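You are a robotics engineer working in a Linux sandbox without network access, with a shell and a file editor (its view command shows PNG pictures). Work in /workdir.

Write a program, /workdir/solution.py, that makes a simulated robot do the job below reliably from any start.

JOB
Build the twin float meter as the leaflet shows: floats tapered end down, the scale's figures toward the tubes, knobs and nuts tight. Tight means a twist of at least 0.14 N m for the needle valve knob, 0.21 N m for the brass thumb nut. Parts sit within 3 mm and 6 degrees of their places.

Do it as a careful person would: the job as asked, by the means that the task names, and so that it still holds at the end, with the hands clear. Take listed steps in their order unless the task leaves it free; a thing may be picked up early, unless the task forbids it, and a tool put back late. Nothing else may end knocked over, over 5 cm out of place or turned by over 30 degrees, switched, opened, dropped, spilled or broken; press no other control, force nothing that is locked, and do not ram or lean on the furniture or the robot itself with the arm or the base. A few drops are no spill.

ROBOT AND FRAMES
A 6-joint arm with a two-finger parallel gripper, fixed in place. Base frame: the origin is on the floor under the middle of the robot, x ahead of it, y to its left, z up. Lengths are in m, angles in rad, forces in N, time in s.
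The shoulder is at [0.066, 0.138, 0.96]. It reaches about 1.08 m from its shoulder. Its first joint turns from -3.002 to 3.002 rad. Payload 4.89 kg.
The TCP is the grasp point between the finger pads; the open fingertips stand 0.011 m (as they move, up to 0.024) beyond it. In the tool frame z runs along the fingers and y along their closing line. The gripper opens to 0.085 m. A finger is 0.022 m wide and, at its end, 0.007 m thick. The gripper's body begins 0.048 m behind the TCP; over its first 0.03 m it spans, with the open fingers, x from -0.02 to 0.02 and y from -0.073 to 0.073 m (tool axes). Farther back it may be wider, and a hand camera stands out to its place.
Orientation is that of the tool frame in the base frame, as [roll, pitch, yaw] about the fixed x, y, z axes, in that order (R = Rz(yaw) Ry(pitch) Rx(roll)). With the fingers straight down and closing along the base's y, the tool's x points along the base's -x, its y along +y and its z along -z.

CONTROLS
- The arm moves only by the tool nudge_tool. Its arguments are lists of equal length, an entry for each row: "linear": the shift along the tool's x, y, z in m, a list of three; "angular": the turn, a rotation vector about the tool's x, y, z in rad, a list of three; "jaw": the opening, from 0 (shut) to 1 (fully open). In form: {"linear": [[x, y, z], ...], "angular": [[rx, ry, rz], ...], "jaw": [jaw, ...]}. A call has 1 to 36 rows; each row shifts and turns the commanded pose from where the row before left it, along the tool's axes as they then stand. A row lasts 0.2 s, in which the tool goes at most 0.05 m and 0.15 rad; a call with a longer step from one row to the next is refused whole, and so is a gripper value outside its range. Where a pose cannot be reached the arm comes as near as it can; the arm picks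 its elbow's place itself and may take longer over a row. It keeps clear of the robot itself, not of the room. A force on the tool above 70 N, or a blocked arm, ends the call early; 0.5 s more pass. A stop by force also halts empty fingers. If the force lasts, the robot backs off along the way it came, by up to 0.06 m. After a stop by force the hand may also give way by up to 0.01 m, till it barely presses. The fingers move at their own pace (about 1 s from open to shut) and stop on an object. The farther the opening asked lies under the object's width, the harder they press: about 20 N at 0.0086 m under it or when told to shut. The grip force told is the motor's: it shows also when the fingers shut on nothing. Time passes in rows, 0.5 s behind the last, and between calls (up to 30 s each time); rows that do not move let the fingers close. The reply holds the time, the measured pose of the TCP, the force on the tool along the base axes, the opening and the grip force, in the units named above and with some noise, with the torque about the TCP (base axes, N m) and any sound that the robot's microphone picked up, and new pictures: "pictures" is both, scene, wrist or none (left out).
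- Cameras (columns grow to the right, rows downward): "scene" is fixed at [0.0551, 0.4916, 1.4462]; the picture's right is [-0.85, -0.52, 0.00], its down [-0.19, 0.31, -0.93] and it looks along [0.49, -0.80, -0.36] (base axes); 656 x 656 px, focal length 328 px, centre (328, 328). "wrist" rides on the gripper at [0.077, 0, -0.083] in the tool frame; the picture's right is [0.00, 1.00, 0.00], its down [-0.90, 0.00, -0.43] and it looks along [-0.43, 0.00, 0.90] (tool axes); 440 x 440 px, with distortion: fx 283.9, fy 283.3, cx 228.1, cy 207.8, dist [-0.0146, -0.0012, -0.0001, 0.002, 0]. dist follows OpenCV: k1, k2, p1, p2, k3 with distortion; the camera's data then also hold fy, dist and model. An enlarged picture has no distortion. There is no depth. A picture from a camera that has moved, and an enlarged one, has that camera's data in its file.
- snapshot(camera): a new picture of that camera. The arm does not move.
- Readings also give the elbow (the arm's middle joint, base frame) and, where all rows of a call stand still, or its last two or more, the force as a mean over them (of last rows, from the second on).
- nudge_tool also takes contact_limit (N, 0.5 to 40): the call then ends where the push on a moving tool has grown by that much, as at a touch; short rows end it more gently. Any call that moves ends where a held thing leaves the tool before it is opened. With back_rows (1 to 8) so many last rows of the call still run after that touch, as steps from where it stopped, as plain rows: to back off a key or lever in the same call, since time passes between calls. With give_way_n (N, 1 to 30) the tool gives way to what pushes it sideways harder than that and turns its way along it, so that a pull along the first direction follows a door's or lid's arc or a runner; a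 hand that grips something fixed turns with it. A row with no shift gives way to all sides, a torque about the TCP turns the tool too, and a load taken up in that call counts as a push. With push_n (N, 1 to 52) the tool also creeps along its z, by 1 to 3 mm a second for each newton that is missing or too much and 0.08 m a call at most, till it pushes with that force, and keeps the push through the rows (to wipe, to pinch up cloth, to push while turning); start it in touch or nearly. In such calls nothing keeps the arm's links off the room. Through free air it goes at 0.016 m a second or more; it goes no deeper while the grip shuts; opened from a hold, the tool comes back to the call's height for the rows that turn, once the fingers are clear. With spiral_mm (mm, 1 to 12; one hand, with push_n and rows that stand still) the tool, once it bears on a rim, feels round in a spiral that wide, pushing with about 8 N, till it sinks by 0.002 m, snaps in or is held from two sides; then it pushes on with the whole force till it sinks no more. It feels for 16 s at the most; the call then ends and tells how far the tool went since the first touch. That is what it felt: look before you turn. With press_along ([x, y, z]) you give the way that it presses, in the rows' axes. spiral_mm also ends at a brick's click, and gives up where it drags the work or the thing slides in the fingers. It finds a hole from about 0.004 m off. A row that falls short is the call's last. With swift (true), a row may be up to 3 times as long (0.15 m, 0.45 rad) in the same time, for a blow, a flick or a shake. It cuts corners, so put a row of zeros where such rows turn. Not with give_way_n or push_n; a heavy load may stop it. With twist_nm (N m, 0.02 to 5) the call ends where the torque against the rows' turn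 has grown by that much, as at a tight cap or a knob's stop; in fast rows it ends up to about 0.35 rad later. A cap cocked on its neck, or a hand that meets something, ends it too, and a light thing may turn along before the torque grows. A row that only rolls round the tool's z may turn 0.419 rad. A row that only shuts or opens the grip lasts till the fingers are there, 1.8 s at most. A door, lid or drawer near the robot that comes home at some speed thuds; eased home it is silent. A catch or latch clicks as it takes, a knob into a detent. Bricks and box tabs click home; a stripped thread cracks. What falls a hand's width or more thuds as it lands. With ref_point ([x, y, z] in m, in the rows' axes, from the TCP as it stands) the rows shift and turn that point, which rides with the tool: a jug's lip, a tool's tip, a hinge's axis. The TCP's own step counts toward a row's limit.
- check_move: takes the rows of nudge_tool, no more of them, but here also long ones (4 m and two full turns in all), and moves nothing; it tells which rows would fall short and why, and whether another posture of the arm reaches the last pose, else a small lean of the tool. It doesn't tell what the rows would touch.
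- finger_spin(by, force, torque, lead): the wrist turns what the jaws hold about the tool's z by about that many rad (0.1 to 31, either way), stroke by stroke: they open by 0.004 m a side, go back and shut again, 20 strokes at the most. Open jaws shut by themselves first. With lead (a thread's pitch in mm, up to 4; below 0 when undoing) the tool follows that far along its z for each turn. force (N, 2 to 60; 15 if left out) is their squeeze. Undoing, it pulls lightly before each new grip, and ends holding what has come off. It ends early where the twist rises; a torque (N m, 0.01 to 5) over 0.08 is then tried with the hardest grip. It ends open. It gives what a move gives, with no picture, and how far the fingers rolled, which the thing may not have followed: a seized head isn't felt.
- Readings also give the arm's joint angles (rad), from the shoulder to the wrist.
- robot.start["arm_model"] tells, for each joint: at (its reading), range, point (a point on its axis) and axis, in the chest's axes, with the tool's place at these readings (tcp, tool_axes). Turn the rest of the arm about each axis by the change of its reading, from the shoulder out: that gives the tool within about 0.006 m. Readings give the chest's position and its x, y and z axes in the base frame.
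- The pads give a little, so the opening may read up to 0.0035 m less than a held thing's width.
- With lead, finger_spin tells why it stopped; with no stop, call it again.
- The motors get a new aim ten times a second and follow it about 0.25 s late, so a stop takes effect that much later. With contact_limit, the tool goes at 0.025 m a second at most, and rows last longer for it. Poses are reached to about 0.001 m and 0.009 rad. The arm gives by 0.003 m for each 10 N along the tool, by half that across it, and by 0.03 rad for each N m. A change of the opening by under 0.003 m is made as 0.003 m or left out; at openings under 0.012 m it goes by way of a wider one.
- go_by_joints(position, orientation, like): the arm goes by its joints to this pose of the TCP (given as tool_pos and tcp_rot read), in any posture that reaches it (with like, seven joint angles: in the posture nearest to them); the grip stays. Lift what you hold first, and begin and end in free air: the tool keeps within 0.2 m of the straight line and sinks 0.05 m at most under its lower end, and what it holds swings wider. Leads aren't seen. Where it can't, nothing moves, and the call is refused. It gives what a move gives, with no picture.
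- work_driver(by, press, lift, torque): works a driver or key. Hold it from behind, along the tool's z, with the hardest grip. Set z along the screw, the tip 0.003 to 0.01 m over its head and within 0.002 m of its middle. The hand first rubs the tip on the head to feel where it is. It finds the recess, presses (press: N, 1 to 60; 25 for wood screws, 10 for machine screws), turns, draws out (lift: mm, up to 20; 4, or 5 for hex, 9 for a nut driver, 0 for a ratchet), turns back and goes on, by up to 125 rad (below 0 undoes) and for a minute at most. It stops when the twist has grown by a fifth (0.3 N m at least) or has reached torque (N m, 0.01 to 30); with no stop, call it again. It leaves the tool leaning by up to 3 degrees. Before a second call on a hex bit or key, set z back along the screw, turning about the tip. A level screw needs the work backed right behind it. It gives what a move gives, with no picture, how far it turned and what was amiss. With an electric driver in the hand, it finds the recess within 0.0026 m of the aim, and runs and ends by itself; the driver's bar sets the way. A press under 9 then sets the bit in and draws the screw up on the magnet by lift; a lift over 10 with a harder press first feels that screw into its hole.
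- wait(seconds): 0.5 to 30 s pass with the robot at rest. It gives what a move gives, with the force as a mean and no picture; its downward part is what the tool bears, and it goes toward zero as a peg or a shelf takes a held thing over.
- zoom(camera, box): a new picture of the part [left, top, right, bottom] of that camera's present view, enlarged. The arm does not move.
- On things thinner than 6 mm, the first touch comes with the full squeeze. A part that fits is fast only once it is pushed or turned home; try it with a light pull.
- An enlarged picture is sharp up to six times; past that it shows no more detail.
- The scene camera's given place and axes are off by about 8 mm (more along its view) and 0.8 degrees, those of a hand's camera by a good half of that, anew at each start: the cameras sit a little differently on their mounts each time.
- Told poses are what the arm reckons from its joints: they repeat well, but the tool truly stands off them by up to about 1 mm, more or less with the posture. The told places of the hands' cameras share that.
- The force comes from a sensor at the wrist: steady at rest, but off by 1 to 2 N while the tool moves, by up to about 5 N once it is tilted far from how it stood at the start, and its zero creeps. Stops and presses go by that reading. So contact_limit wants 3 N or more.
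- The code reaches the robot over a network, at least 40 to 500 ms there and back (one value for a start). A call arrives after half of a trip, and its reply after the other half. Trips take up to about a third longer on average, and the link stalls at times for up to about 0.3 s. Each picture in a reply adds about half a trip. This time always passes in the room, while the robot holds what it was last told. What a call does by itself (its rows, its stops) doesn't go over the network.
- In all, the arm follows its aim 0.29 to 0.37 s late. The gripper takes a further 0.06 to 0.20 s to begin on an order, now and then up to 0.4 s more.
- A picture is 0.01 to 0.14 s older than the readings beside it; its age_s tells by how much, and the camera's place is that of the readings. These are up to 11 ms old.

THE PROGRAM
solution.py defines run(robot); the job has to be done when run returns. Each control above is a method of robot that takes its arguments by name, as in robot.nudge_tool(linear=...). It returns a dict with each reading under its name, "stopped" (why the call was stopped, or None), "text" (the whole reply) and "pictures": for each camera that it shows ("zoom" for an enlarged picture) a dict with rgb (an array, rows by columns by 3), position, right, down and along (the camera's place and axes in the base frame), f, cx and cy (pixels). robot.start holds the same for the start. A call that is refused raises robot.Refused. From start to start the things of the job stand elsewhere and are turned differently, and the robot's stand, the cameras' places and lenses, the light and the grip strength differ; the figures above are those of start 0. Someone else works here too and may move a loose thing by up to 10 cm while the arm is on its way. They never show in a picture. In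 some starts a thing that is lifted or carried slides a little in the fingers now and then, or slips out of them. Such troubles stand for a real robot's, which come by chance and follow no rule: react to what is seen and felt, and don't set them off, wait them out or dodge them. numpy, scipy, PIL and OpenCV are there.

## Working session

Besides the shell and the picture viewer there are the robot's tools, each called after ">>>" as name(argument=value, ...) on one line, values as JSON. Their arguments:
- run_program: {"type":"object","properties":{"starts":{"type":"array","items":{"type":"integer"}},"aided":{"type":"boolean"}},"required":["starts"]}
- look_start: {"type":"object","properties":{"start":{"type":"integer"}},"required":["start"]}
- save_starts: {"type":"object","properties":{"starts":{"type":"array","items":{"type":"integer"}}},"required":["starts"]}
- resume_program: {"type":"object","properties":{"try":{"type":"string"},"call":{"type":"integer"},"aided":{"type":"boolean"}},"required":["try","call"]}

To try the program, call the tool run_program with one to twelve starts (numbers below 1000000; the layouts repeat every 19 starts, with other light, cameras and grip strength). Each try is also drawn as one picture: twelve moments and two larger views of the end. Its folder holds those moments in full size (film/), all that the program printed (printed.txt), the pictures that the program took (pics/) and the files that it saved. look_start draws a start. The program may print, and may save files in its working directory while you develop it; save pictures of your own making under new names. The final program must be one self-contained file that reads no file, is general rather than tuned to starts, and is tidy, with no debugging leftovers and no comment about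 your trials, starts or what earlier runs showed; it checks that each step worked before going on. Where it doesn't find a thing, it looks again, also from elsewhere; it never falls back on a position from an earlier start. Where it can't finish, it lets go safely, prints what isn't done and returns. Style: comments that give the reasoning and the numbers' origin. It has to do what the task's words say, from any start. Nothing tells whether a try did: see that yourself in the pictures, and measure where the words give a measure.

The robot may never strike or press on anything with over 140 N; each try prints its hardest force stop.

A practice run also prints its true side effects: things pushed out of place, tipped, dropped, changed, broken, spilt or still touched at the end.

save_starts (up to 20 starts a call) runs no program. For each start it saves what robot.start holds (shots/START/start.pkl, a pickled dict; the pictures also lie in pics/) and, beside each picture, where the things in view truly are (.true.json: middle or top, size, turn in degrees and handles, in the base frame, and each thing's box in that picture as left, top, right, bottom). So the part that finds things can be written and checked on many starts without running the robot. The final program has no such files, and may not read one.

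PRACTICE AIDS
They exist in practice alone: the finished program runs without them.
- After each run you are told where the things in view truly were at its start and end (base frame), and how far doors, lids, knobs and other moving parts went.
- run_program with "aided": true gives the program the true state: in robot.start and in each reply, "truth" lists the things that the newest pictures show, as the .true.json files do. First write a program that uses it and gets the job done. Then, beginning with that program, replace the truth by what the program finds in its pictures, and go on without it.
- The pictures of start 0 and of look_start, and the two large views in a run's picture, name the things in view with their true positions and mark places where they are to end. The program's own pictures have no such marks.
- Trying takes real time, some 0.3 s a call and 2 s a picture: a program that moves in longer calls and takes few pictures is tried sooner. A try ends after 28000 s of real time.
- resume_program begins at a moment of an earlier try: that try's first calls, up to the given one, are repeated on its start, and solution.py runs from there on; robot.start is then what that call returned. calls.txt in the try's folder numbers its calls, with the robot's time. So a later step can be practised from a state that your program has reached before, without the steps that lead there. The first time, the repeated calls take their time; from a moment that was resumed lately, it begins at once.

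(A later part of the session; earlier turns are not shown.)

```bash
cd /workdir/dev; cat p90_job.py p70_eyes.py
```

```text
# ------------------------------------------------------------------- the job

class Step:
    """A part's place on the base (mm): the height of its foot when it is let go, how far below the
    rim that is, and how much farther it then drops or is screwed down."""

    def __init__(self, kind, x, y, z, depth, drop=0):
        self.kind, self.release, self.depth = kind, at_mm(x, y, z), depth
        self.end = self.release.shifted(-(THREADS[kind].travel if kind in THREADS else drop * MM) * EZ)


# In the leaflet's order; the wide tube is on the left. The heights were felt out with the parts.
STEPS = ([Step(KNOB, s * PORT_X, PORT_Y, 46.7, 2.6) for s in (-1, 1)]
         + [Step(kind, s * SOCKET_X, TUBE_LINE, *heights)
            for kinds, heights in (((WIDE_BUSH, NARROW_BUSH), (32, 8)), ((WIDE_TUBE, NARROW_TUBE), (40, 10)),
                                   ((WIDE_FLOAT, NARROW_FLOAT), (132, 8, 92)), ((WIDE_STOP, NARROW_STOP), (132, 8)))
            for s, kind in zip((-1, 1), kinds)]
         + [Step(SCALE, 0, BACK_SLOT, 24, 16), Step(GUARD, 0, FRONT_SLOT, 24, 16), Step(HEAD, 0, TUBE_LINE, 152, 32)]
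         + [Step(NUT, s * ROD_X, TUBE_LINE, 175.9, 8) for s in (-1, 1)])

TOLERANCE = 3 * MM


class Job:
    ROUNDS = 12  # moves and new attempts for one part

    def __init__(self, robot):
        self.world = World(robot)
        self.world.parts = [Part(step.kind) for step in STEPS]
        self.finder = Finder(self.world)
        self.hands = Hands(self.world, self.finder)
        self.fitted = []  # the steps that are done, each with its part
        self.troubled = False  # whether anything went wrong with the latest part

    def mount(self, part, pose):
        part.on_base = pose
        self.world.move_base(self.world.base.pose)

    def is_down(self, pose, step, slack=0.0):
        return pose is not None and self.world.base.pose.local(pose.p)[2] - step.end.p[2] < TOLERANCE + slack

    def glance(self, part, step):
        """The pose in which the part shows at its end place, from where the hand is, if it does."""
        end = self.world.base.pose @ step.end
        view = self.finder.eyes.zoom(end(part.shape.middle), part.shape.size + 0.03)
        keep("check", self.world, views=[view], part=part.name, pose=end)  #D
        return self.finder.mounted_pose([view], part, [end])

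    def examine(self, part, step):
        """The pose at or above its end place in which close looks from two sides show the part, if they do."""
        self.finder.find_base()
        end = self.world.base.pose @ step.end
        way = step.release.p[2] + step.depth * MM - step.end.p[2]
        views = []
        for aside in (0.6, -0.6):
            with contextlib.suppress(NoWay):
                views.append(self.finder.eyes.look(end(part.shape.middle) + way / 2 * EZ, part.shape.size + way + 0.03,
                                                   self.finder.front + aside, 0.8, 0.32))
        keep("examine", self.world, views=views, part=part.name, pose=end)  #D
        poses = [end.shifted(up * EZ) for up in np.arange(0, way + 3 * MM, 5 * MM)]
        return self.finder.mounted_pose(views, part, poses)

    def locate(self, part, step, last_seen):
        """Finds a part anew, if it can. Lost at its seat, it may have gone in, wholly or part of the way."""
        end = self.world.base.pose @ step.end
        near = last_seen is not None and np.linalg.norm((last_seen - end.p)[:2]) < 0.04
        part.pose = self.examine(part, step) if near else None
        if self.is_down(part.pose, step, THREADS[part.kind].travel if part.kind in THREADS else 0):
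            self.mount(part, step.end)
        elif part.pose is None:
            self.finder.find(part, last_seen)
        return part.pose is not None

    def finish(self, part, step):
        if part.kind in THREADS:
            self.mount(part, step.release)
            with Screwing(self.hands, part) as screwing:
                screwing.screw_in()
                if part.kind is KNOB:
                    screwing.tighten()
        self.mount(part, step.end)
        if not any(self.is_down(look(part, step), step) for look in (self.glance, self.examine)):
            raise NotSeen("it isn't seen in its place")

    def review(self):
        """A plate that falls may knock the tubes over, and the stops would go with them."""
        for step, part in self.fitted:
            if part.kind in (WIDE_STOP, NARROW_STOP) and self.examine(part, step) is None:
                self.fitted = [pair for pair in self.fitted if pair[1].kind is KNOB]
                raise Trouble(f"the {part.name} is no longer on its tube")

    def fit_part(self, step):
        """Puts a part in its place, and gives that part."""
        world, seat = self.world, Seat([step.kind], step.release, self.world.base, step.depth)
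        part = min((p for p in world.parts if p.kind is step.kind and p.on_base is None),
                   key=lambda p: np.inf if p.pose is None else np.linalg.norm(p.middle - seat.pose.p))
        last_seen, complaint = None, Trouble("it took too many moves")
        world.attitude, self.troubled = world.base.pose.R, False
        for _ in range(self.ROUNDS):
            try:
                if part.pose is None and not self.locate(part, step, last_seen):
                    break
                if part.on_base is not None or self.hands.advance(part, seat):
                    self.finish(part, step)
                    return part
                last_seen = part.middle
            except Trouble as trouble:
                complaint, self.troubled = trouble, True
                print(f"{part.name}: {complaint}")
                say("TROUBLE", complaint, heard(world.arm))  #D
                if part.pose is None:
                    continue
                part.on_base = None
                last_seen = self.hands.recover(part)
            world.attitude, part.pose = part.pose.R, None
        else:
            raise complaint
        if not isinstance(complaint, NotSeen):
            raise Trouble(f"the {part.name} wasn't found")
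        # It was felt to go in and it lies nowhere else, so other parts only hide it.
        self.mount(part, step.end)
        return part

    def work_on(self, nut, action):
        for attempts_left in (2, 1, 0):
            try:
                with Screwing(self.hands, nut) as screwing:
                    return action(screwing)
            except Trouble as trouble:
                print(f"{nut.name}: {trouble}")
                say("TROUBLE", trouble)  #D
                self.world.arm.rise(STANDOFF)
                if not attempts_left:
                    raise
            finally:  #D
                nut_truth(self)  #D

    def tighten_nuts(self):
        """One nut alone would lever the head up over the nearer tube, so they are drawn down by turns."""
        first, second = (part for part in self.world.parts if part.kind is NUT)
        for nut in (first, second):
            self.work_on(nut, lambda screwing: screwing.wring(0.1))
        for nut in (first, second, first):
            self.work_on(nut, Screwing.tighten)

    def run(self):
        self.finder.find_fixtures()
        report(self)  #D
        for step in STEPS:
            say("=====", step.kind.name)  #D
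            self.fitted.append((step, self.fit_part(step)))
            print(f"{step.kind.name}: in place")
            if step.kind.plate and self.troubled:
                self.review()
        nut_truth(self)  #D
        self.tighten_nuts()


def run(robot):
    robot = Spy(robot)  #D
    job = Job(robot)
    try:
        job.run()
        print("The meter is built.")
    except (Trouble, robot.Refused) as trouble:
        print(f"Stopped: {trouble}.")
        print("Not done: " + ", ".join([step.kind.name for step in STEPS[len(job.fitted):]] + ["tightening the nuts"]))
        if job.world.held is not None:
            job.hands.recover(job.world.held)
    job.world.arm.rise(0.08)
    finale(job)  #D


# ------------------------------------------------------------------- looking

class Eyes:
    """Takes the wrist camera to where it sees a thing, and fits the thing to what it shows."""

    def __init__(self, world):
        self.world, self.arm, self.mount = world, world.arm, Mount()
        self.lens = View(world.robot.start["pictures"]["wrist"], self.mount)
        self.seat = self.arm.pose.inverse() @ self.lens.told

    def camera_at(self, pose):
        return pose @ self.seat @ self.mount.error

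    def zoom(self, target, span):
        """An enlarged picture, about a span (m) wide at the target, from where the arm stands."""
        q = self.camera_at(self.arm.pose).local(target)
        side = self.lens.side
        # Beyond six times an enlargement shows no more.
        half = int(np.clip(self.lens.f * span / 2 / q[2], side / 12, side / 2 - 1))
        column, row = np.clip(self.lens.centre + self.lens.f * q[:2] / q[2], half, side - half).astype(int).tolist()
        reply = self.world.robot.zoom(camera="wrist", box=[column - half, row - half, column + half, row + half])
        view = View(reply["pictures"]["zoom"], self.mount)
        view.note_hand(placed(gripper_balls(round(self.arm.gap / MM)), self.arm.pose))
        return view

    def gaze(self, target, azimuth, slant, distance):
        """The tool's pose at which the camera looks at the target from an azimuth, a slant off the vertical."""
        back = np.sin(slant) * heading(azimuth) + np.cos(slant) * EZ
        right = -heading(azimuth + np.pi / 2)
        return Pose(target + distance * back, np.c_[right, np.cross(-back, right), -back]) @ self.seat.inverse()

    def face(self, target, azimuth, slant, distance):
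        """Faces a target from the given side, or from the nearest one that is within reach and has a free view."""
        # Open fingers leave the widest view.
        gap = FULL_GAP if self.world.held is None else None
        balls, obstacles = gripper_balls(round(gap / MM)) if gap else self.world.moving_balls(), self.world.obstacles()
        others = [thing for thing in self.world.standing() if thing.distance(target) > 6 * MM]
        changes = itertools.product(np.arange(-2.4, 2.5, 0.3), (0, -0.2, 0.2), (0, 0.04, 0.08, -0.06, 0.14, -0.12))
        poses = (self.gaze(target, azimuth + aside, slant + flatter, distance + farther)
                 for aside, flatter, farther in sorted(changes, key=lambda change: np.abs(change) @ (1, 2, 6)))
        free = (pose for pose in poses if self.world.clearance(pose, balls, obstacles) > 20 * MM
                and in_sight(target, self.camera_at(pose).p, others))
        for pose in itertools.islice(free, 8):
            with contextlib.suppress(NoWay):
                return self.world.travel(pose, gap)
        raise NoWay("no place to look from")

    def look(self, target, span, azimuth, slant, distance):
        self.face(target, azimuth, slant, distance)
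        return self.zoom(target, span)
```

```bash
cd /workdir/dev; cat p65_recognise.py
```

```text
# --------------------------------------------------------- recognising parts

@functools.lru_cache(None)
def attitudes(kind):
    """The ways in which a part may stand, lean or lie, as rotations."""
    # Each entry has a turn about y, then a tilt about x (degrees), and how many headings are tried.
    if kind.turned:
        ways = [(0, 0, 1), (0, 22, 8), (0, 56, 12), (0, 90, 20), (0, 124, 12), (0, 158, 8), (0, 180, 1)]
    else:
        ways = [(0, tilt, 24) for tilt in (0, 90, -90, 180)]
        ways += [(spin, tilt, 16) for tilt in (-70, -45, -20, 20, 45, 70) for spin in range(0, 360, 45)] * kind.plate
        ways += [(spin, tilt, 16) for tilt in (0, 45, 90) for spin in (20, 45, 70, 90)] * kind.mirrored
    return [turn(2 * np.pi * k / count * EZ) @ turn(np.radians(tilt) * EX) @ turn(np.radians(spin) * EY)
            for spin, tilt, count in ways for k in range(count) if 0 <= tilt <= 90 or not kind.mirrored]


def is_level(R):
    return abs(R[2, 2]) > np.cos(0.02)


def apart(kind, a, b):
    """How far apart two poses of a part are, where that is most."""
    return np.linalg.norm(a(kind.hull) - b(kind.hull), axis=1).max()


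def in_sight(place, eye, things):
    return not any(blocked(np.array([place + 6 * MM * EZ]), eye, solid, thing.pose)[0]
                   for thing in things for solid in thing.shape.opaque if solid.high[2] > 25 * MM)


def roundness(plan, radius):
    """The lesser of a blurred map's two curvatures: about 1 on a round patch of that radius, 0 on a line."""
    down, across = np.gradient(cv2.GaussianBlur(plan, (0, 0), radius))
    (a, b), c = np.gradient(down), np.gradient(across, axis=1)
    return 5 * radius ** 2 * np.maximum(-(a + c) / 2 - np.hypot((a - c) / 2, b), 0)


class Evidence:
    """What some views show of the paints, but for what the things that are known account for."""

    def __init__(self, views, known):
        self.views, self.known, self.maps = views, known, {}

    def votes(self, view, paint):
        """For each pixel, from 1 (the paint) to -1 (another); 0 where it tells nothing."""
        if (view, paint) not in self.maps:
            open_to_view = np.ones(view.rgb.shape[:2], np.uint8)
            for thing in self.known:
                for coat in thing.coats:
                    points = thing.pose(coat.points)
                    if coat.paint in (None, paint) and view.camera.local(points)[:, 2].max() > 0.02:
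                        cv2.fillConvexPoly(open_to_view, view.outline(points), 0, shift=4)
            self.maps[view, paint] = (2 * view.likeness(paint) - 1) * cv2.erode(open_to_view, np.ones((5, 5)))
        return self.maps[view, paint]

    def share(self, paint, plan, height):
        """For each place at a height, the share of the views that have the paint there."""
        votes = np.array([plan.draw(view, self.votes(view, paint), height) for view in self.views])
        return np.maximum(votes, 0).sum(0) / np.maximum(np.abs(votes).sum(0), 1.5)

    def spots(self, paint, plan, height, allowed, count=6):
        """The places where the views agree best on a patch of the paint, at about a height."""
        share = self.share(paint, plan, height) * allowed
        if paint is BLACK:
            # The shadows along rims and edges are black too, but they are long, and have no bright cap.
            share = roundness(share + self.share(SILVER, plan, height + 10 * MM) * allowed, 6 * MM / plan.cell)
        else:
            share = cv2.GaussianBlur(share, (0, 0), 3 * MM / plan.cell)
        places = []
        while len(places) < count and share.max() > 0.1:
            # A broad patch gives one place: its middle.
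            _, patches = cv2.connectedComponents((share > 0.6 * share.max()).astype(np.uint8))
            patch = patches == patches.flat[share.argmax()]
            places.append(np.r_[plan.places[patch].mean(0), height])
            share[cv2.dilate(patch.astype(np.uint8), np.ones((round(16 * MM / plan.cell) | 1,) * 2)) > 0] = 0
        return places

    def near(self, place, count=4):
        """The views that show a place, one from each standpoint, those that show it best first."""
        def room(view):
            return min(view.side / 2 - np.abs(view.project(place) - view.side / 2).max(), 0.04 * view.scale(place))
        views = sorted((v for v in self.views if v.shows(place, 6) and in_sight(place, v.camera.p, self.known)),
                       key=room, reverse=True)
        return [v for k, v in enumerate(views)
                if all(np.linalg.norm(v.told.p - w.told.p) > 0.01 for w in views[:k])][:count]


class Shadows:
    """Slides a part's outlines, as the views would cast them on the floor, over the paints there."""
    CELLS = 64

    def __init__(self, evidence, views, kind, place, floor):
        self.kind, self.views, self.place, self.floor = kind, views, place, floor
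        self.plan = Plan(place, kind.shape.size * 1.1, kind.shape.size * 2.2 / self.CELLS)
        weights = {coat.paint: coat.weight for coat in kind.coats}
        self.paints = list(weights)
        self.spectra = np.fft.rfft2([[weights[paint] * self.plan.draw(view, evidence.votes(view, paint), floor)
                                      for paint in self.paints] for view in views])

    def slide(self, R):
        """The votes that the part gathers in an attitude where it gathers most, and its pose there."""
        pose = Pose(self.place - R @ self.kind.shape.middle, R)
        pose = pose.shifted((self.floor - pose(self.kind.hull)[:, 2].min()) * EZ)
        labels = np.zeros((len(self.views), self.CELLS, self.CELLS), np.uint8)
        for view, drawn in zip(self.views, labels):
            eye = view.camera.p
            for coat in self.kind.coats:
                if coat.shows(pose.local(eye)):
                    rays = pose(coat.points) - eye
                    cast = eye[:2] + rays[:, :2] * (self.floor - eye[2]) / np.minimum(rays[:, 2:], -0.02)
                    cells = np.rint(16 * (cast - self.plan.corner) / self.plan.cell).astype(np.int32)
                    cv2.fillConvexPoly(drawn, cv2.convexHull(cells), 1 + self.paints.index(coat.paint), shift=4)
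        outlines = labels[:, None] == 1 + np.arange(len(self.paints))[:, None, None]
        votes = np.fft.irfft2((self.spectra * np.fft.rfft2(outlines).conj()).sum((0, 1)))
        reach = self.CELLS // 4
        votes = np.roll(votes, (reach, reach), (0, 1))[:2 * reach + 1, :2 * reach + 1]
        row, column = np.unravel_index(votes.argmax(), votes.shape)
        return votes.max(), pose.shifted(np.array([column - reach, row - reach, 0]) * self.plan.cell)

    def polish(self, votes, pose):
        """Tries small turns of the part; one that stands level stays so."""
        for step in (0.16, 0.08, 0.04, 0.02):
            axes = [EZ] + [unit(np.cross(pose.axis, EZ)), pose.axis][:0 if is_level(pose.R) else 2 - self.kind.turned]
            for axis in axes:
                tries = [self.slide(turn(s * step * axis) @ pose.R) for s in (-1, 1)]
                votes, pose = max([(votes, pose)] + tries, key=lambda t: t[0])
        return pose


def rest(world, kind, pose):
    """The pose moved onto the floor that its lowest point is near to."""
    points = pose(kind.hull)
    lowest = points[points[:, 2] < points[:, 2].min() + 0.5 * MM].mean(0)
    return pose.shifted((world.floor(lowest + 3 * MM * EZ) - points[:, 2].min()) * EZ)


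class Finding:
    """A part fitted to some views from a first pose, and how well they bear it out.

    `cover` is the share of its outline that has the right paint, `spill` the share of the rim
    round it that has its paint too, and `support` the share of its edges that are seen.
    `votes` is the sum of all votes within its outline.
    """

    def __init__(self, evidence, views, kind, pose, stiffness, search):
        others = [(thing.shape, thing.pose) for thing in evidence.known
                  if np.linalg.norm(thing.middle - pose.p) < thing.shape.size / 2 + 0.12]
        wide = max(kind.shape.size / 30 / MM, 2.5)
        fit = Fit(views, kind.shape, pose, (wide, 0.8 * wide, 0.6 * wide, 1.5, 1.5, 1, 1), stiffness, others, search)
        self.kind, self.pose, self.support, self.points = kind, fit.pose, fit.support, fit.points
        inside, outside = [[0]], [[-1]]
        for view, slack in zip(views, fit.slack):
            pose, labels = fit.pose.shifted(slack), np.zeros(view.rgb.shape[:2], np.uint8)
            for k, coat in enumerate(kind.coats):
                if coat.shows(pose.local(view.camera.p)):
                    cv2.fillConvexPoly(labels, view.outline(pose(coat.points)), k + 1, shift=4)
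            scale = view.scale(pose(kind.shape.middle))
            rim = cv2.dilate(labels, np.ones((round(6 * MM * scale) | 1,) * 2)) > 0
            free, stride = np.isinf(view.hand_depth), max(round((scale * 0.7 * MM) ** 2), 1)
            inside += [evidence.votes(view, coat.paint)[(labels == k + 1) & free][::stride].repeat(coat.weight)
                       for k, coat in enumerate(kind.coats)]
            outside.append(evidence.votes(view, kind.paint)[rim & (labels == 0) & free][::stride])
        self.cover, self.spill = (np.maximum(v, 0).sum() / max(np.abs(v).sum(), 0.5 * len(v))
                                  for v in map(np.concatenate, (inside, outside)))
        self.votes = np.concatenate(inside).sum()
        self.discord = 0.1 * np.mean((fit.slack ** 2).sum(1)) / (2 * MM) ** 2
        # What shows less than a third of its edges proves little.
        whole = sum(len(kind.shape.contour(fit.pose.local(view.camera.p)).points) for view in views)
        self.quality = (self.cover - self.spill + self.support - self.discord) * min(3 * self.points / whole, 1)

    @property
    def middle(self):
        return self.pose(self.kind.shape.middle)


def sliding(evidence, views, kind, pose, search):
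    """The finding for a part that keeps its height, and stays level if it was."""
    tilting = 1e5 if is_level(pose.R) else 0
    return Finding(evidence, views, kind, pose, (0, 0, 1e3, tilting, tilting, 0), search)


def resting(world, evidence, views, kind, pose, search):
    """The finding for a loose part, which stays on its floor."""
    finding = sliding(evidence, views, kind, pose, search)
    settled = rest(world, kind, finding.pose)
    return sliding(evidence, views, kind, settled, 4) if abs(settled.p[2] - finding.pose.p[2]) > 0.5 * MM else finding


WELL_SEEN = 0.65  # a right pose shows 0.7 to 0.9 of an opaque part's edges, a wrong one about 0.3


def likeliest(findings):
    """Edges that are found count for a pose and those that are missing against it, however many it has."""
    points, votes = max(f.points for f in findings), max(max(f.votes for f in findings), 1)
    # A plate that is seen edge on covers little, and so easily has the right paint all over.
    return max(findings, key=lambda f: (f.votes / votes - f.discord if f.kind.plate else f.quality - f.support)
               + (f.support - 0.3) * f.points / points + 0.04 * is_level(f.pose.R))


def shaken(world, evidence, views, finding):
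    """Fits again from attitudes close by while many edges are missing: the fit may have caught on wrong ones."""
    kind = finding.kind
    for step in np.array([9, 14]) * MM / kind.shape.size:
        if finding.support > WELL_SEEN:
            break
        axes = [heading(k * np.pi / 3) for k in range(6)] + [s * EZ for s in (-1, -0.5, 0.5, 1) if not kind.turned]
        poses = [rest(world, kind, finding.pose.turned(step * axis, finding.middle)) for axis in axes]
        finding = likeliest([finding] + [resting(world, evidence, views, kind, pose, 4) for pose in poses])
    upright = EZ * np.sign(finding.pose.axis[2])
    if not is_level(finding.pose.R) and angle(finding.pose.axis, upright) < 0.2:
        pose = rest(world, kind, finding.pose.turned(swing(finding.pose.axis, upright), finding.middle))
        finding = likeliest([finding, resting(world, evidence, views, kind, pose, 4)])
    return finding


def bedded(kind, pose, heights):
    """The pose in which a plate would lie on ground of some heights: on the lowest plane that clears them all."""
    middle, up = pose(kind.shape.middle), pose.R[:, 1] * np.sign(pose.R[2, 1])
    points = pose(np.array(list(itertools.product(range(-38, 39, 4), [0], range(2, 103, 4)))) * MM)
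    terms = np.c_[(middle - points)[:, :2], np.ones(len(points))]
    plane = linprog((0, 0, 1), -terms, -heights(points), bounds=(None, None)).x
    return pose.turned(swing(up, np.r_[plane[:2], 1]), middle).shifted((plane[2] + 2 * MM - middle[2]) * EZ)


def toppled(world, evidence, views, finding):
    """A plate may also lie or lean on other things: it is tried lying higher up, and in all poses round its top."""
    kind, obstacles = finding.kind, world.obstacles()
    balls = Thing(kind.name, kind.shape).balls() * [1, 1, 1, 0.5]

    def afloat(pose):
        return Finding(evidence, views, kind, pose, (0, 0, 0, 0, 0, 0), 4)

    def touches(pose, within):
        return abs(obstacles.clearance(placed(balls, pose))) < within

    findings = [finding, afloat(finding.pose)]
    place = (finding.pose(kind.coats[-1].points).mean(0) + finding.middle) / 2
    for height in world.floor(finding.middle) + np.array([0, 8, 16, 24]) * MM:
        shadows = Shadows(evidence, views, kind, place, height)
        lying = max((shadows.slide(R) for R in attitudes(kind) if abs(R[2, 1]) > 0.99), key=lambda t: t[0])
        findings.append(afloat(shadows.polish(*lying)))
    pose = likeliest(findings).pose
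    poses = [pose.turned(a * pose.R[:, 0], pose((0, 0, 99 * MM))) for a in np.arange(0.1, 6.2, 0.1)]
    findings += [afloat(pose) for pose in poses if touches(pose, 7 * MM)]
    best = likeliest([f for f in findings if touches(f.pose, 4 * MM)] or findings)
    if abs(best.pose.R[2, 1]) < 0.85:
        return best
    # What it lies on tells its slope better than the pictures do; but it may only just miss that.
    lying = likeliest([Finding(evidence, views, kind, bedded(kind, best.pose, under), (0, 0, 1e5, 1e7, 1e7, 0), 6)
                       for under in (obstacles.tops, lambda points: np.full(len(points), world.floor(best.middle)))])
    return lying if lying.quality > best.quality - 0.15 or apart(kind, lying.pose, best.pose) < 6 * MM else best


def leaning(pose):
    """The poses of a plate in a slot, whose play lets it lean by about 3 degrees."""
    return [pose.turned(lean * pose.R[:, 0], pose((0, 0, 8 * MM))) for lean in (0, 0.048, -0.048)]


def cocked(pose):
    """The poses of a plate with one corner down in a slot, and its lower edge on the slot's end, 16 mm higher."""
    return [pose @ at_mm(s * (run - 41), 0, 0) @ Pose(R=turn(s * np.arctan2(16, run) * EY)) @ at_mm(-s * 40, 0, 0)
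            for run in (76, 62, 48) for s in (-1, 1)]


RED_CORNER = segment((-36, -2, 99), (-18, -2, 99), 9).points


def red_corner(world, views, pose):
    """How well the views bear out the red corner that the scale has on its face, at a pose; 0 if it is hidden."""
    corner, total = pose(RED_CORNER), 0
    for view in views:
        hidden = [blocked(corner, view.camera.p, solid, thing.pose)
                  for thing in world.standing() for solid in thing.shape.opaque]
        shown = corner[view.shows(corner) & ~np.any(hidden, 0)]
        if pose.local(view.camera.p)[1] < -0.05 and len(shown) > 3:
            total += view.sample(view.likeness(RED), view.project(shown)[None]).mean() - 0.3
    return total


def look_alikes(pose):
    """The poses in which the scale has the same outline."""
    return [pose] + [pose.turned(np.pi * axis, pose(SCALE_SHAPE.middle)) for axis in pose.R.T]


def facing(world, views, kind, pose):
    """Of the poses in which a plate has the same outline, the one that it is taken to have."""
    if kind is GUARD:
        # Its faces are alike: the one that is to the front, or else on top, counts as its front.
        return max(pose, pose @ level_pose((0, 0, 0), np.pi), key=lambda p: p.R[:, 1] @ (world.base.pose.R[:, 1] - EZ))
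    # Where no mark shows, it has turned the least since it was last seen; which side is its face was surest then.
    return max(look_alikes(pose),
               key=lambda p: red_corner(world, views, p) + 0.015 * (p.R * world.attitude).sum(0) @ (1, 2, 1))


def recognise(world, evidence, kind, place, thorough=True):
    """The best finding for a part of a kind that may be near a place, or None without a view of it."""
    holders = [seat.pose for seat in world.holders
               if kind in seat.kinds and np.linalg.norm(seat.pose(kind.shape.middle) - place) < kind.shape.size / 4]
    if kind.plate:
        holders = [pose for holder in holders for pose in leaning(holder) + cocked(holder)]
    if not evidence.near(place):
        return None
    for ways in (attitudes(kind)[::3], attitudes(kind))[:1 + thorough]:
        views = evidence.near(place)
        shadows = Shadows(evidence, views, kind, place, world.floor(place))
        tries = sorted((shadows.slide(R) for R in ways), key=lambda t: -t[0])
        votes, pose = tries[0]
        if votes > 0 and evidence.near(pose(kind.shape.middle)):
            place = pose(kind.shape.middle)
    # Either end up is always tried, and the best few of the other attitudes that differ from each other.
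    level, tilted = [], []
    for votes, pose in tries:
        picks, most = (level, 1 + thorough) if is_level(pose.R) else (tilted, 1 + 2 * thorough)
        if len(picks) < most and all(angle(pose.axis, other.axis) > 0.6 for other in picks):
            picks.append(shadows.polish(votes, pose))
    search = 2 + kind.shape.size / 15 / MM
    held = [sliding(evidence, views, kind, pose, search) for pose in holders]
    level, tilted = ([resting(world, evidence, views, kind, pose, search) for pose in poses]
                     for poses in (level, tilted))
    findings = [likeliest(group) for group in (level + held, tilted) if group]
    if thorough and likeliest(findings).support < WELL_SEEN:
        findings = [shaken(world, evidence, views, finding) for finding in findings]
    best = likeliest(findings)
    if kind.plate:
        slotted = [f for f, holder in zip(held, holders)
                   if abs(holder.local(f.pose.p)[1]) < 2.5 * MM and f.quality > max(best.quality - 0.15, 0.9)]
        if slotted:
            best = likeliest(slotted)
        elif thorough:
            best = toppled(world, evidence, views, best)
        best.pose = facing(world, views, kind, best.pose)
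    return best
```

```bash
cd /workdir/dev; cat p50_world.py p60_grips.py
```

```text
# ------------------------------------------------------- what stands where

class Trouble(Exception):
    """A step didn't work; the message says what was seen or felt."""


class NoWay(Trouble):
    """The arm can't get there; nothing has moved."""


class NotSeen(Trouble):
    """A part that was felt to go into its place doesn't show there."""


class Thing:
    def __init__(self, name, shape, pose=None, coats=()):
        self.name, self.shape, self.pose, self.coats = name, shape, pose, coats

    @property
    def middle(self):
        return self.pose(self.shape.middle)

    def distance(self, points):
        return np.min([solid.distance(self.pose.local(points)) for solid in self.shape.solids], 0)

    def balls(self):
        """Balls that cover the thing, in its own frame."""
        size = self.shape.high - self.shape.low
        counts = np.ceil(size / (8 * MM)).astype(int)
        cells = (np.indices(counts).reshape(3, -1).T + 0.5) / counts
        return np.c_[self.shape.low + cells * size, np.full(len(cells), 4 * MM)]


class Part(Thing):
    def __init__(self, kind, pose=None):
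        super().__init__(kind.name, kind.shape, pose, [Coat(None, kind.hull)])
        self.kind = kind
        self.on_base = None  # once it is mounted: its pose in the base's frame
        self.turning = 0.0  # how far it has been screwed in


class Seat:
    """A pose for parts of some kinds, on a carrier or in the room, and how far (mm) below its rim that is."""

    def __init__(self, kinds, local, carrier=None, depth=0):
        self.kinds, self.local, self.carrier, self.depth = kinds, local, carrier, depth * MM

    @property
    def pose(self):
        return self.local if self.carrier is None else self.carrier.pose @ self.local


def at_mm(x, y, z):
    return Pose(np.array([x, y, z]) * MM)


def placed(balls, pose):
    return np.c_[pose(balls[:, :3]), balls[:, 3]]


class Obstacles:
    """The solids of some things, as they stand now, and the bench's top."""
    FAR = 25 * MM

    def __init__(self, things, bench_height):
        self.bench_height = bench_height
        self.solids = [(solid, thing.pose) for thing in things for solid in thing.shape.solids]
        corners = np.array([pose(box_corners(solid)) for solid, pose in self.solids]).reshape(-1, 8, 3)
        self.low, self.high = corners.min(1) - self.FAR, corners.max(1) + self.FAR

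    def gaps(self, balls):
        """The least gap of a set of balls (or of each of several sets) to each solid nearby."""
        x, y, z, radius = np.moveaxis(balls, -1, 0)
        gaps = [(z - radius).min(-1) - self.bench_height]
        low, high = np.array([[c.min(), c.max()] for c in (x, y, z)]).T
        for k in np.flatnonzero(((self.low < high) & (self.high > low)).all(1)):
            (x0, y0, _), (x1, y1, z1) = self.low[k], self.high[k]
            near = (z < z1) & (x > x0) & (x < x1) & (y > y0) & (y < y1)
            if near.any():
                solid, pose = self.solids[k]
                gap = np.full(near.shape, self.FAR)
                gap[near] = solid.distance(pose.local(balls[near][:, :3])) - radius[near]
                gaps.append(gap.min(-1))
        return np.array(gaps)

    def clearance(self, balls):
        return self.gaps(balls).min(0)

    def tops(self, points):
        """How high the things reach that stand under or over some points."""
        tops = np.full(len(points), self.bench_height)
        for (solid, pose), low, high in zip(self.solids, self.low, self.high):
            inside = solid.distance(pose.local(points * [1, 1, 0] + (low + high) / 2 * EZ)) <= 0
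            tops[inside] = np.maximum(tops[inside], high[2] - self.FAR)
        return tops

    def crowding(self, balls):
        """A cost for passing near things: about 1 for each at 1 mm, and no way at all under that."""
        gaps = self.gaps(balls)
        return np.where(gaps.min(0) < 0.8 * MM, np.inf, np.exp((MM - np.maximum(gaps, 0)) / (3 * MM)).sum(0))


class World:
    """All that is known of the bench, and the arm that moves over it."""

    def __init__(self, robot):
        self.robot, self.arm = robot, Arm(robot)
        self.bench_height = BENCH_HEIGHT
        self.base = Thing("meter base", BASE, None, BASE_COATS)
        self.things, self.parts, self.holders = [], [], []
        self.held, self.in_hand = None, None
        self.attitude = np.eye(3)  # in which the present part was last seen
        self.failed = []  # poses of the tool at which the present part couldn't be taken

    def standing(self, *but):
        return [t for t in [self.base] + self.things + self.parts
                if t.pose is not None and t is not self.held and t not in but]

    def move_base(self, pose):
        self.base.pose = pose
        for part in self.parts:
            if part.on_base is not None:
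                part.pose = pose @ part.on_base

    def obstacles(self, *but):
        return Obstacles(self.standing(*but), self.bench_height)

    def floor(self, point):
        """The height of the broad, level surface at or under a point."""
        tops = [thing.pose.p[2] + solid.high[2] for thing in self.standing() if thing.shape.opaque
                for solid in thing.shape.solids if isinstance(solid, Box) and min((solid.high - solid.low)[:2]) > 0.1
                and solid.distance(np.r_[thing.pose.local(point)[:2], solid.high[2]]) <= 0]
        return max([self.bench_height] + [top for top in tops if top < point[2] + 3 * MM])

    def moving_balls(self):
        balls = gripper_balls(round(self.arm.gap / MM))
        return balls if self.held is None else np.r_[balls, placed(self.held.balls(), self.in_hand)]

    def clearance(self, pose, balls, obstacles):
        """Of the hand and the arm at a pose of the tool; below zero also where it is out of reach."""
        posture = self.arm.linkage.solve(pose)
        return -1.0 if posture is None else obstacles.clearance(np.r_[placed(balls, pose), posture[1]])

    def climb(self, pose, height, balls):
        """Corner poses from a pose up to a height. Near the mast the arm swings away from it. Where the
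        reach ends, the hand leans toward the robot about its lowest point, and then is drawn toward it."""
        linkage = self.arm.linkage
        line = [pose.shifted(up * EZ) for up in np.linspace(0, max(height - pose.p[2], 0), 25)]
        straight = next((p for p in line[::-1] if linkage.solve(p) is not None), pose)
        top, inward = line[-1], unit((linkage.root - pose.p) * [1, 1, 0])
        away = max(linkage.MAST[1]) + 0.05 - linkage.wrist(top.p, top.axis)[1]
        if away > 0:
            top = top.turned(away * EZ, linkage.root)
        foot = min(top(balls[::5, :3]), key=lambda point: point[2])
        for k in range(24):
            if linkage.solve(top) is not None:
                break
            moved = top.turned(0.05 * np.cross(EZ, inward), foot) if k < 6 else top.shifted(0.015 * inward)
            top = linkage.rolled(moved.p, moved.axis, linkage.roll(top))
        return [pose, straight, top]

    def route(self, goal, balls):
        """Corner poses of the lowest clear way to the goal: those up and across, and those down again.

        Nothing on the bench overhangs, so straight up and down are clear wherever their ends are.
        """
        start, way = self.arm.aim, self.arm.linkage.way
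        obstacles = self.obstacles()
        for height in np.arange(min(start.p[2], goal.p[2]), max(start.p[2], goal.p[2]) + 0.3, 0.025):
            up, down = self.climb(start, height, balls), self.climb(goal, height, balls)
            legs = [(up[2], down[2], 15 * MM)] + [(a, b, np.clip(self.clearance(a, balls, obstacles) / 2, 0, 15 * MM))
                                                  for _, a, b in (up, down) if a is not b]
            if all(self.clearance(pose, balls, obstacles) > room
                   for a, b, room in legs for pose in way(a, b, 0.02, 0.12) + [a] * (a is up[2])):
                return up + down[2:], down[::-1]
        raise NoWay("no clear way for the arm")

    def travel(self, goal, gap=None):
        """Goes to a pose by a clear way; on top of it the fingers take on a new opening, if one is given."""
        if self.held is not None:
            # The part may have slid in the fingers, so it comes down slowly and stops at a touch.
            across, down = self.route(goal, self.moving_balls())
            self.pass_through(across)
            self.pass_through(down, contact_limit=8)
        elif gap is None or abs(gap - self.arm.gap) < 1.5 * MM:
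            across, down = self.route(goal, self.moving_balls())
            self.pass_through(across + down[1:])
        else:
            across, down = self.route(goal, np.r_[self.moving_balls(), gripper_balls(round(gap / MM))])
            self.pass_through(across)
            self.arm.set_gap(gap)
            self.pass_through(down)

    def withdraw(self, height):
        """Lifts the hand till its lowest point is a height above the bench."""
        pose, balls = self.arm.aim, self.moving_balls()
        lift = self.bench_height + height - pose(balls[:, :3])[:, 2].min()
        if lift > 0:
            with contextlib.suppress(NoWay):
                self.travel(self.climb(pose, pose.p[2] + lift, balls)[-1])

    def pass_through(self, corners, **options):
        poses = []
        for a, b in zip(corners, corners[1:]):
            if np.linalg.norm(b.p - a.p) > 0.1 * MM or not np.allclose(a.R, b.R, atol=1e-3):
                # The arm follows late and cuts corners, so it stands a row at each.
                poses += self.arm.linkage.way(a, b, 0.04, 0.14) + [b]
        if poses and not self.arm.follow(poses, rest=1, **options):
            raise Trouble(f"the arm was stopped on its way: {self.arm.stopped}")


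# --------------------------------------------------------------------- grips

class Grip:
    """How the tool sits on a part (`tool`, in the part's frame), but for its azimuth round the axis."""

    def __init__(self, kind, tool):
        self.kind, self.tool = kind, tool
        self.turns = azimuth_turns(kind)
        # The pads are 22 mm wide and 38 mm long; a margin of 1 mm allows for a miss.
        # They bear on a line along the part's axis; on a plate, that runs just under the face that is nearer the hand.
        line = np.outer(np.arange(*kind.band, 0.5 * MM) + 0.25 * MM, EZ)
        x, _, z = tool.local(line - kind.plate * 1.5 * MM * np.sign(tool.axis[1].round(2)) * EY).T
        depth = fingertip(kind.width) - z
        on_pad = (np.abs(x) < 10 * MM) & (depth > 0) & (depth < 36 * MM)
        self.bearing = 0.5 * MM * on_pad.sum()
        self.cost = np.inf
        if on_pad.any():
            # A good grip bears on a good length of the part, well within the pads' edges.
            ample = min(0.75 * np.ptp(kind.band), max(0.28 * kind.band[1], 10 * MM))
            inside = np.minimum(11 * MM - np.abs(x), depth)[on_pad].max()
            self.cost = (3 * max(1 - self.bearing / ample, 0) ** 2 + 3 * max(1 - inside / (7 * MM), 0) ** 2
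                         + 0.4 * (x[on_pad].mean() / (8 * MM)) ** 2 + 0.1 * angle(tool.axis, -EZ))
            # Held low down, a plate leaves the hand little room over a slot.
            self.cost += kind.plate * max(85 * MM - tool.p[2], 0) / (40 * MM)

    def clear_of_palm(self):
        balls = gripper_balls(round(self.kind.width / MM))
        body = balls[balls[:, 3] > MM]
        return (self.kind.shape.solids[0].distance(self.tool(body[:, :3])) > body[:, 3]).all()

    def spread(self, balls, part_pose):
        """Where balls that ride with the tool are, for each azimuth."""
        centres = self.tool(balls[:, :3]) @ (part_pose.R @ self.turns).transpose(0, 2, 1) + part_pose.p
        return np.dstack([centres, np.tile(balls[:, 3], (len(self.turns), 1))])

    def slants(self, part_pose):
        """How far the tool leans off the vertical, for each azimuth."""
        return np.arccos(np.clip(-(self.turns @ self.tool.axis) @ part_pose.R[2], -1, 1))


@functools.lru_cache(None)
def azimuth_turns(kind):
    return np.array([turn((azimuth - kind.azimuths[0]) * EZ) for azimuth in kind.azimuths])


@functools.lru_cache(None)
def grips_of(kind):
    """All grips that bear on 4 mm of the part or more. The fingers close square to its axis, and
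    lean about that closing line; a spot near the part's top lies some depth behind their tips."""
    top = max(kind.band.mean(), kind.band[1] - 14 * MM)
    spots = [(top, lean) for lean in range(-170, 181, 10)]
    if kind.plate:
        # A plate that has fallen may have its top in a corner, or stand on it.
        spots += [(height * MM, s * lean) for height in (70, 50, 25) for lean in range(60, 141, 10) for s in (-1, 1)]
    grips, reach = [], fingertip(kind.width)
    for height, lean in spots:
        R = turn(kind.azimuths[0] * EZ) @ np.diag([1, -1, -1]) @ turn(np.radians(lean) * EY)
        for depth, aside in itertools.product((-2, -0.5, 0.4, 1, 2.5, 4, 5.5, 7, 9, 13), (0, -4, 4, -7, 7)):
            grips.append(Grip(kind, Pose(height * EZ - R @ [aside * MM, 0, reach - depth * MM], R)))
        if kind.plate and 60 <= abs(lean) <= 120:
            # A plate that lies flat is caught by the pads' lower corners, which then are 0.9 mm off the floor.
            down = np.sign(R[1, 2]) * EY
            corner = max((R @ [x * MM, 0, reach] for x in (-11, 11)), key=down.dot)
            grips.append(Grip(kind, Pose(height * EZ + 1.1 * MM * down - corner, R)))
    return [grip for grip in grips if grip.bearing >= 4 * MM]


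@functools.lru_cache(None)
def swept_balls(open_mm, shut_mm):
    """The open hand, and its pads where they end up: they reach farther as they close."""
    shut = gripper_balls(shut_mm)
    return np.r_[gripper_balls(open_mm), shut[shut[:, 3] == 0][::3]]


class Stance:
    """The tool at a part, with the opening that the fingers have while they are off it."""

    def __init__(self, cost=np.inf, pose=None, gap=None):
        self.cost, self.pose, self.gap = cost, pose, gap


STANDOFF = 40 * MM
STEEPEST = 1.75  # the tool leans at most a little beyond the level


def best_stance(world, grip, part_pose, obstacles, allowed=True, limit=np.inf):
    """The cheapest way to have a grip on a part at a pose, if one costs less than the limit."""
    best, linkage = Stance(limit), world.arm.linkage
    width, slants = round(grip.kind.width / MM), grip.slants(part_pose)
    for room, price in ((11, 0.0), (6, 0.5)):
        gap = min(width + room, 85)
        balls = swept_balls(gap, width)
        fixed = np.where(allowed & (slants < STEEPEST), price + 2 * slants ** 2, np.inf)
        if fixed.min() >= best.cost:
            break
        # A few of the balls give a bound that rules out most azimuths quickly.
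        bounds = fixed + obstacles.crowding(grip.spread(balls[::11], part_pose))
        for k in np.argsort(bounds):
            if bounds[k] >= best.cost:
                break
            pose = part_pose @ Pose(R=grip.turns[k]) @ grip.tool
            posture = linkage.solve(pose)
            if posture is None or linkage.solve(pose.shifted(STANDOFF * EZ)) is None:
                continue
            # With the last joint near its middle, the camera is on the robot's side.
            strain = 0.06 * posture[0][5] ** 2
            strain += 1.5 * sum(np.linalg.norm(pose.p - other.p) < 0.02 and np.trace(pose.R.T @ other.R) > 2.8
                                for other in world.failed)
            if bounds[k] + strain < best.cost:
                cost = fixed[k] + strain + obstacles.crowding(np.r_[placed(balls, pose), posture[1]])
                if cost < best.cost:
                    best = Stance(cost, pose, gap * MM)
    return best if best.pose is not None else Stance()


class Move:
    """A way to take a part from where it is to a goal: the stance for taking it, and the cost of it all."""

    def __init__(self, cost=np.inf, start=None, take=None, grip=None):
        self.cost, self.start, self.take, self.grip = cost, start, take, grip


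def plan_move(world, part, goal, limit=np.inf):
    """The cheapest move of a part to a pose, if one costs less than the limit."""
    kind, obstacles, best = part.kind, world.obstacles(part), Move()
    tips = np.array([(x, s * (kind.width / 2 + y), fingertip(kind.width), 0)
                     for x in (-11 * MM, 0, 11 * MM) for y in (0, 10 * MM) for s in (-1, 1)])
    starts = [part.pose] + [part.pose.turned(np.pi * part.pose.R[:, 0], part.middle)] * kind.mirrored
    # The scale keeps its face to the front: then the hand's azimuth is the same at both ends.
    choices = np.eye(2, dtype=bool) if kind is SCALE else [True]
    for start in sorted(starts, key=lambda pose: angle(pose.axis, goal.axis)):
        grips = [g for g in grips_of(kind) if max(g.slants(start).min(), g.slants(goal).min()) < STEEPEST
                 and g.cost + 2 * g.slants(start).min() ** 2 + 2 * g.slants(goal).min() ** 2 < limit]
        if not grips:
            continue
        # The fingertips alone tell what each grip costs at the least, so few have to be tried in full.
        taking, leaving = ((2 * np.array([g.slants(pose) for g in grips]) ** 2
                            + obstacles.crowding(np.array([g.spread(tips, pose) for g in grips]))).min(1)
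                           for pose in (start, goal))
        bounds = taking + leaving + [g.cost for g in grips]
        for k in np.argsort(bounds):
            grip = grips[k]
            if bounds[k] >= limit:
                break
            for allowed in choices if grip.clear_of_palm else ():
                take = best_stance(world, grip, start, obstacles, allowed, limit - grip.cost - leaving[k])
                if take.pose is not None:
                    leave = best_stance(world, grip, goal, obstacles, allowed, limit - grip.cost - take.cost)
                    if leave.pose is not None:
                        best = Move(grip.cost + take.cost + leave.cost, start, take, grip)
                        limit = 0.9 * best.cost - 0.05
    return best


def plan_shove(world, part, margin):
    """The tool's poses before and after the push with the shut fingertips that frees a part best, or None."""
    others, itself, hand = world.obstacles(part), Obstacles([part], 0), gripper_balls(0)
    cells = part.pose(part.balls()[:, :3])
    points = np.r_[part.pose(part.kind.hull), cells[part.distance(cells) < 0]]
    low, high = points[:, 2].min(), points[:, 2].max()

    def gaps(shift):
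        return others.gaps(np.c_[points + shift + 1.5 * MM * EZ, np.zeros(len(points))])

    def slides(shift):
        # A round part may roll on, so it is never pushed toward an edge nearby.
        return gaps(shift).min() > -MM and margin(part.middle + shift) > min(margin(part.middle), 0.1)

    shifts = []
    for azimuth in ROUND[::2]:
        shifts += list(itertools.takewhile(slides, np.outer(np.arange(5, 46, 5) * MM, heading(azimuth))))[2::3]
    axes = [-EZ] + [turn(0.5 * heading(azimuth)) @ -EZ for azimuth in ROUND[::6]]
    heights = low + 1.5 * MM, (low + high) / 2
    for shift in sorted(shifts, key=lambda shift: np.exp(-gaps(shift) / (10 * MM)).sum()):
        # The shut fingers reach 7 to 13 mm to each side.
        way = unit(shift)
        in_line = points[np.abs((points - part.middle) @ np.cross(EZ, way)) < 14 * MM]
        behind = part.middle - (((part.middle - in_line) @ way).max() + 15 * MM) * way
        for axis, height, roll in itertools.product(axes, heights, (0, 0.8, -0.8, 1.6, -1.6)):
            start = world.arm.linkage.rolled(behind - fingertip(0) * axis, axis, roll)
            start = start.shifted((height - start(hand[:, :3])[:, 2].min()) * EZ)
            poses = [start.shifted(t * (shift + 5 * MM * way)) for t in np.linspace(0, 1, 8)]
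            if itself.clearance(placed(hand, start)) > MM and all(world.clearance(p, hand, others) > MM for p in poses):
                return start, poses[-1]
    return None
```

```bash
cd /workdir; sed -n '/ 1054 /,/FAILED/p' runs/025_start226/log.txt | cut -c1-330 | head -60
```

```text
  1054  451   lower False 7.5 [-0.3 -4.2  1.2] [ 0.07 -0.06  0.48] [0.0, 0.0, 0.0]
  1054  451 slot above 1.5
  1068  458 inspect 2 ['scale plate q0.36 c0.01 s0.00 e0.35 n85 at [1.0, -5.0, 174.0] tilt 13']
  1106  488 guesses scale plate 50 [(np.float64(0.71), [0.0, -0.018, 0.076]), (np.float64(0.71), [0.0, -0.018, 0.076])]
  1123  492 inspect 2 ['scale plate q0.36 c0.01 s0.00 e0.35 n86 at [1.0, -6.0, 175.0] tilt 12']
  1123  492 guesses scale plate 10 [(np.float64(0.71), [0.0, -0.018, 0.076])]
  1123  492 guesses brass thumb nut 10 []
  1123  492 guesses brass thumb nut 50 []
  1226  562 guesses scale plate 50 [(np.float64(0.57), [0.404, 0.354, 0.061]), (np.float64(0.46), [0.419, 0.361, 0.065])]
  1247  566 inspect 2 ['scale plate q0.36 c1.00 s0.87 e0.23 n181 at [413.0, 423.0, 18.0] tilt 65']
  1256  570 inspect 2 ['scale plate q-0.86 c0.14 s1.00 e0.00 n159 at [334.0, 453.0, 41.0] tilt 75']
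  1256  570 guesses scale plate 10 [(np.float64(0.69), [0.402, 0.347, 0.058])]
  1256  570 guesses brass thumb nut 10 [(np.float64(0.69), [0.397, -0.194, 0.008]), (np.float64(0.69), [0.397, -0.194, 0.008])]
  1283  574 inspect 2 ['brass thumb nut q1.25 c0.48 s0.00 e0.77 n282 at [397.0, -194.0, 7.0] tilt 0']
  1288  576 inspect 3 ['brass thumb nut q1.40 c0.61 s0.00 e0.79 n422 at [397.0, -194.0, 8.0] tilt 0']
  1288  576 FOUND None true [([-0.0, -19.0, 76.0], 0, 0)]
  1288  576 FAILED scale plate the scale plate wasn't found
```

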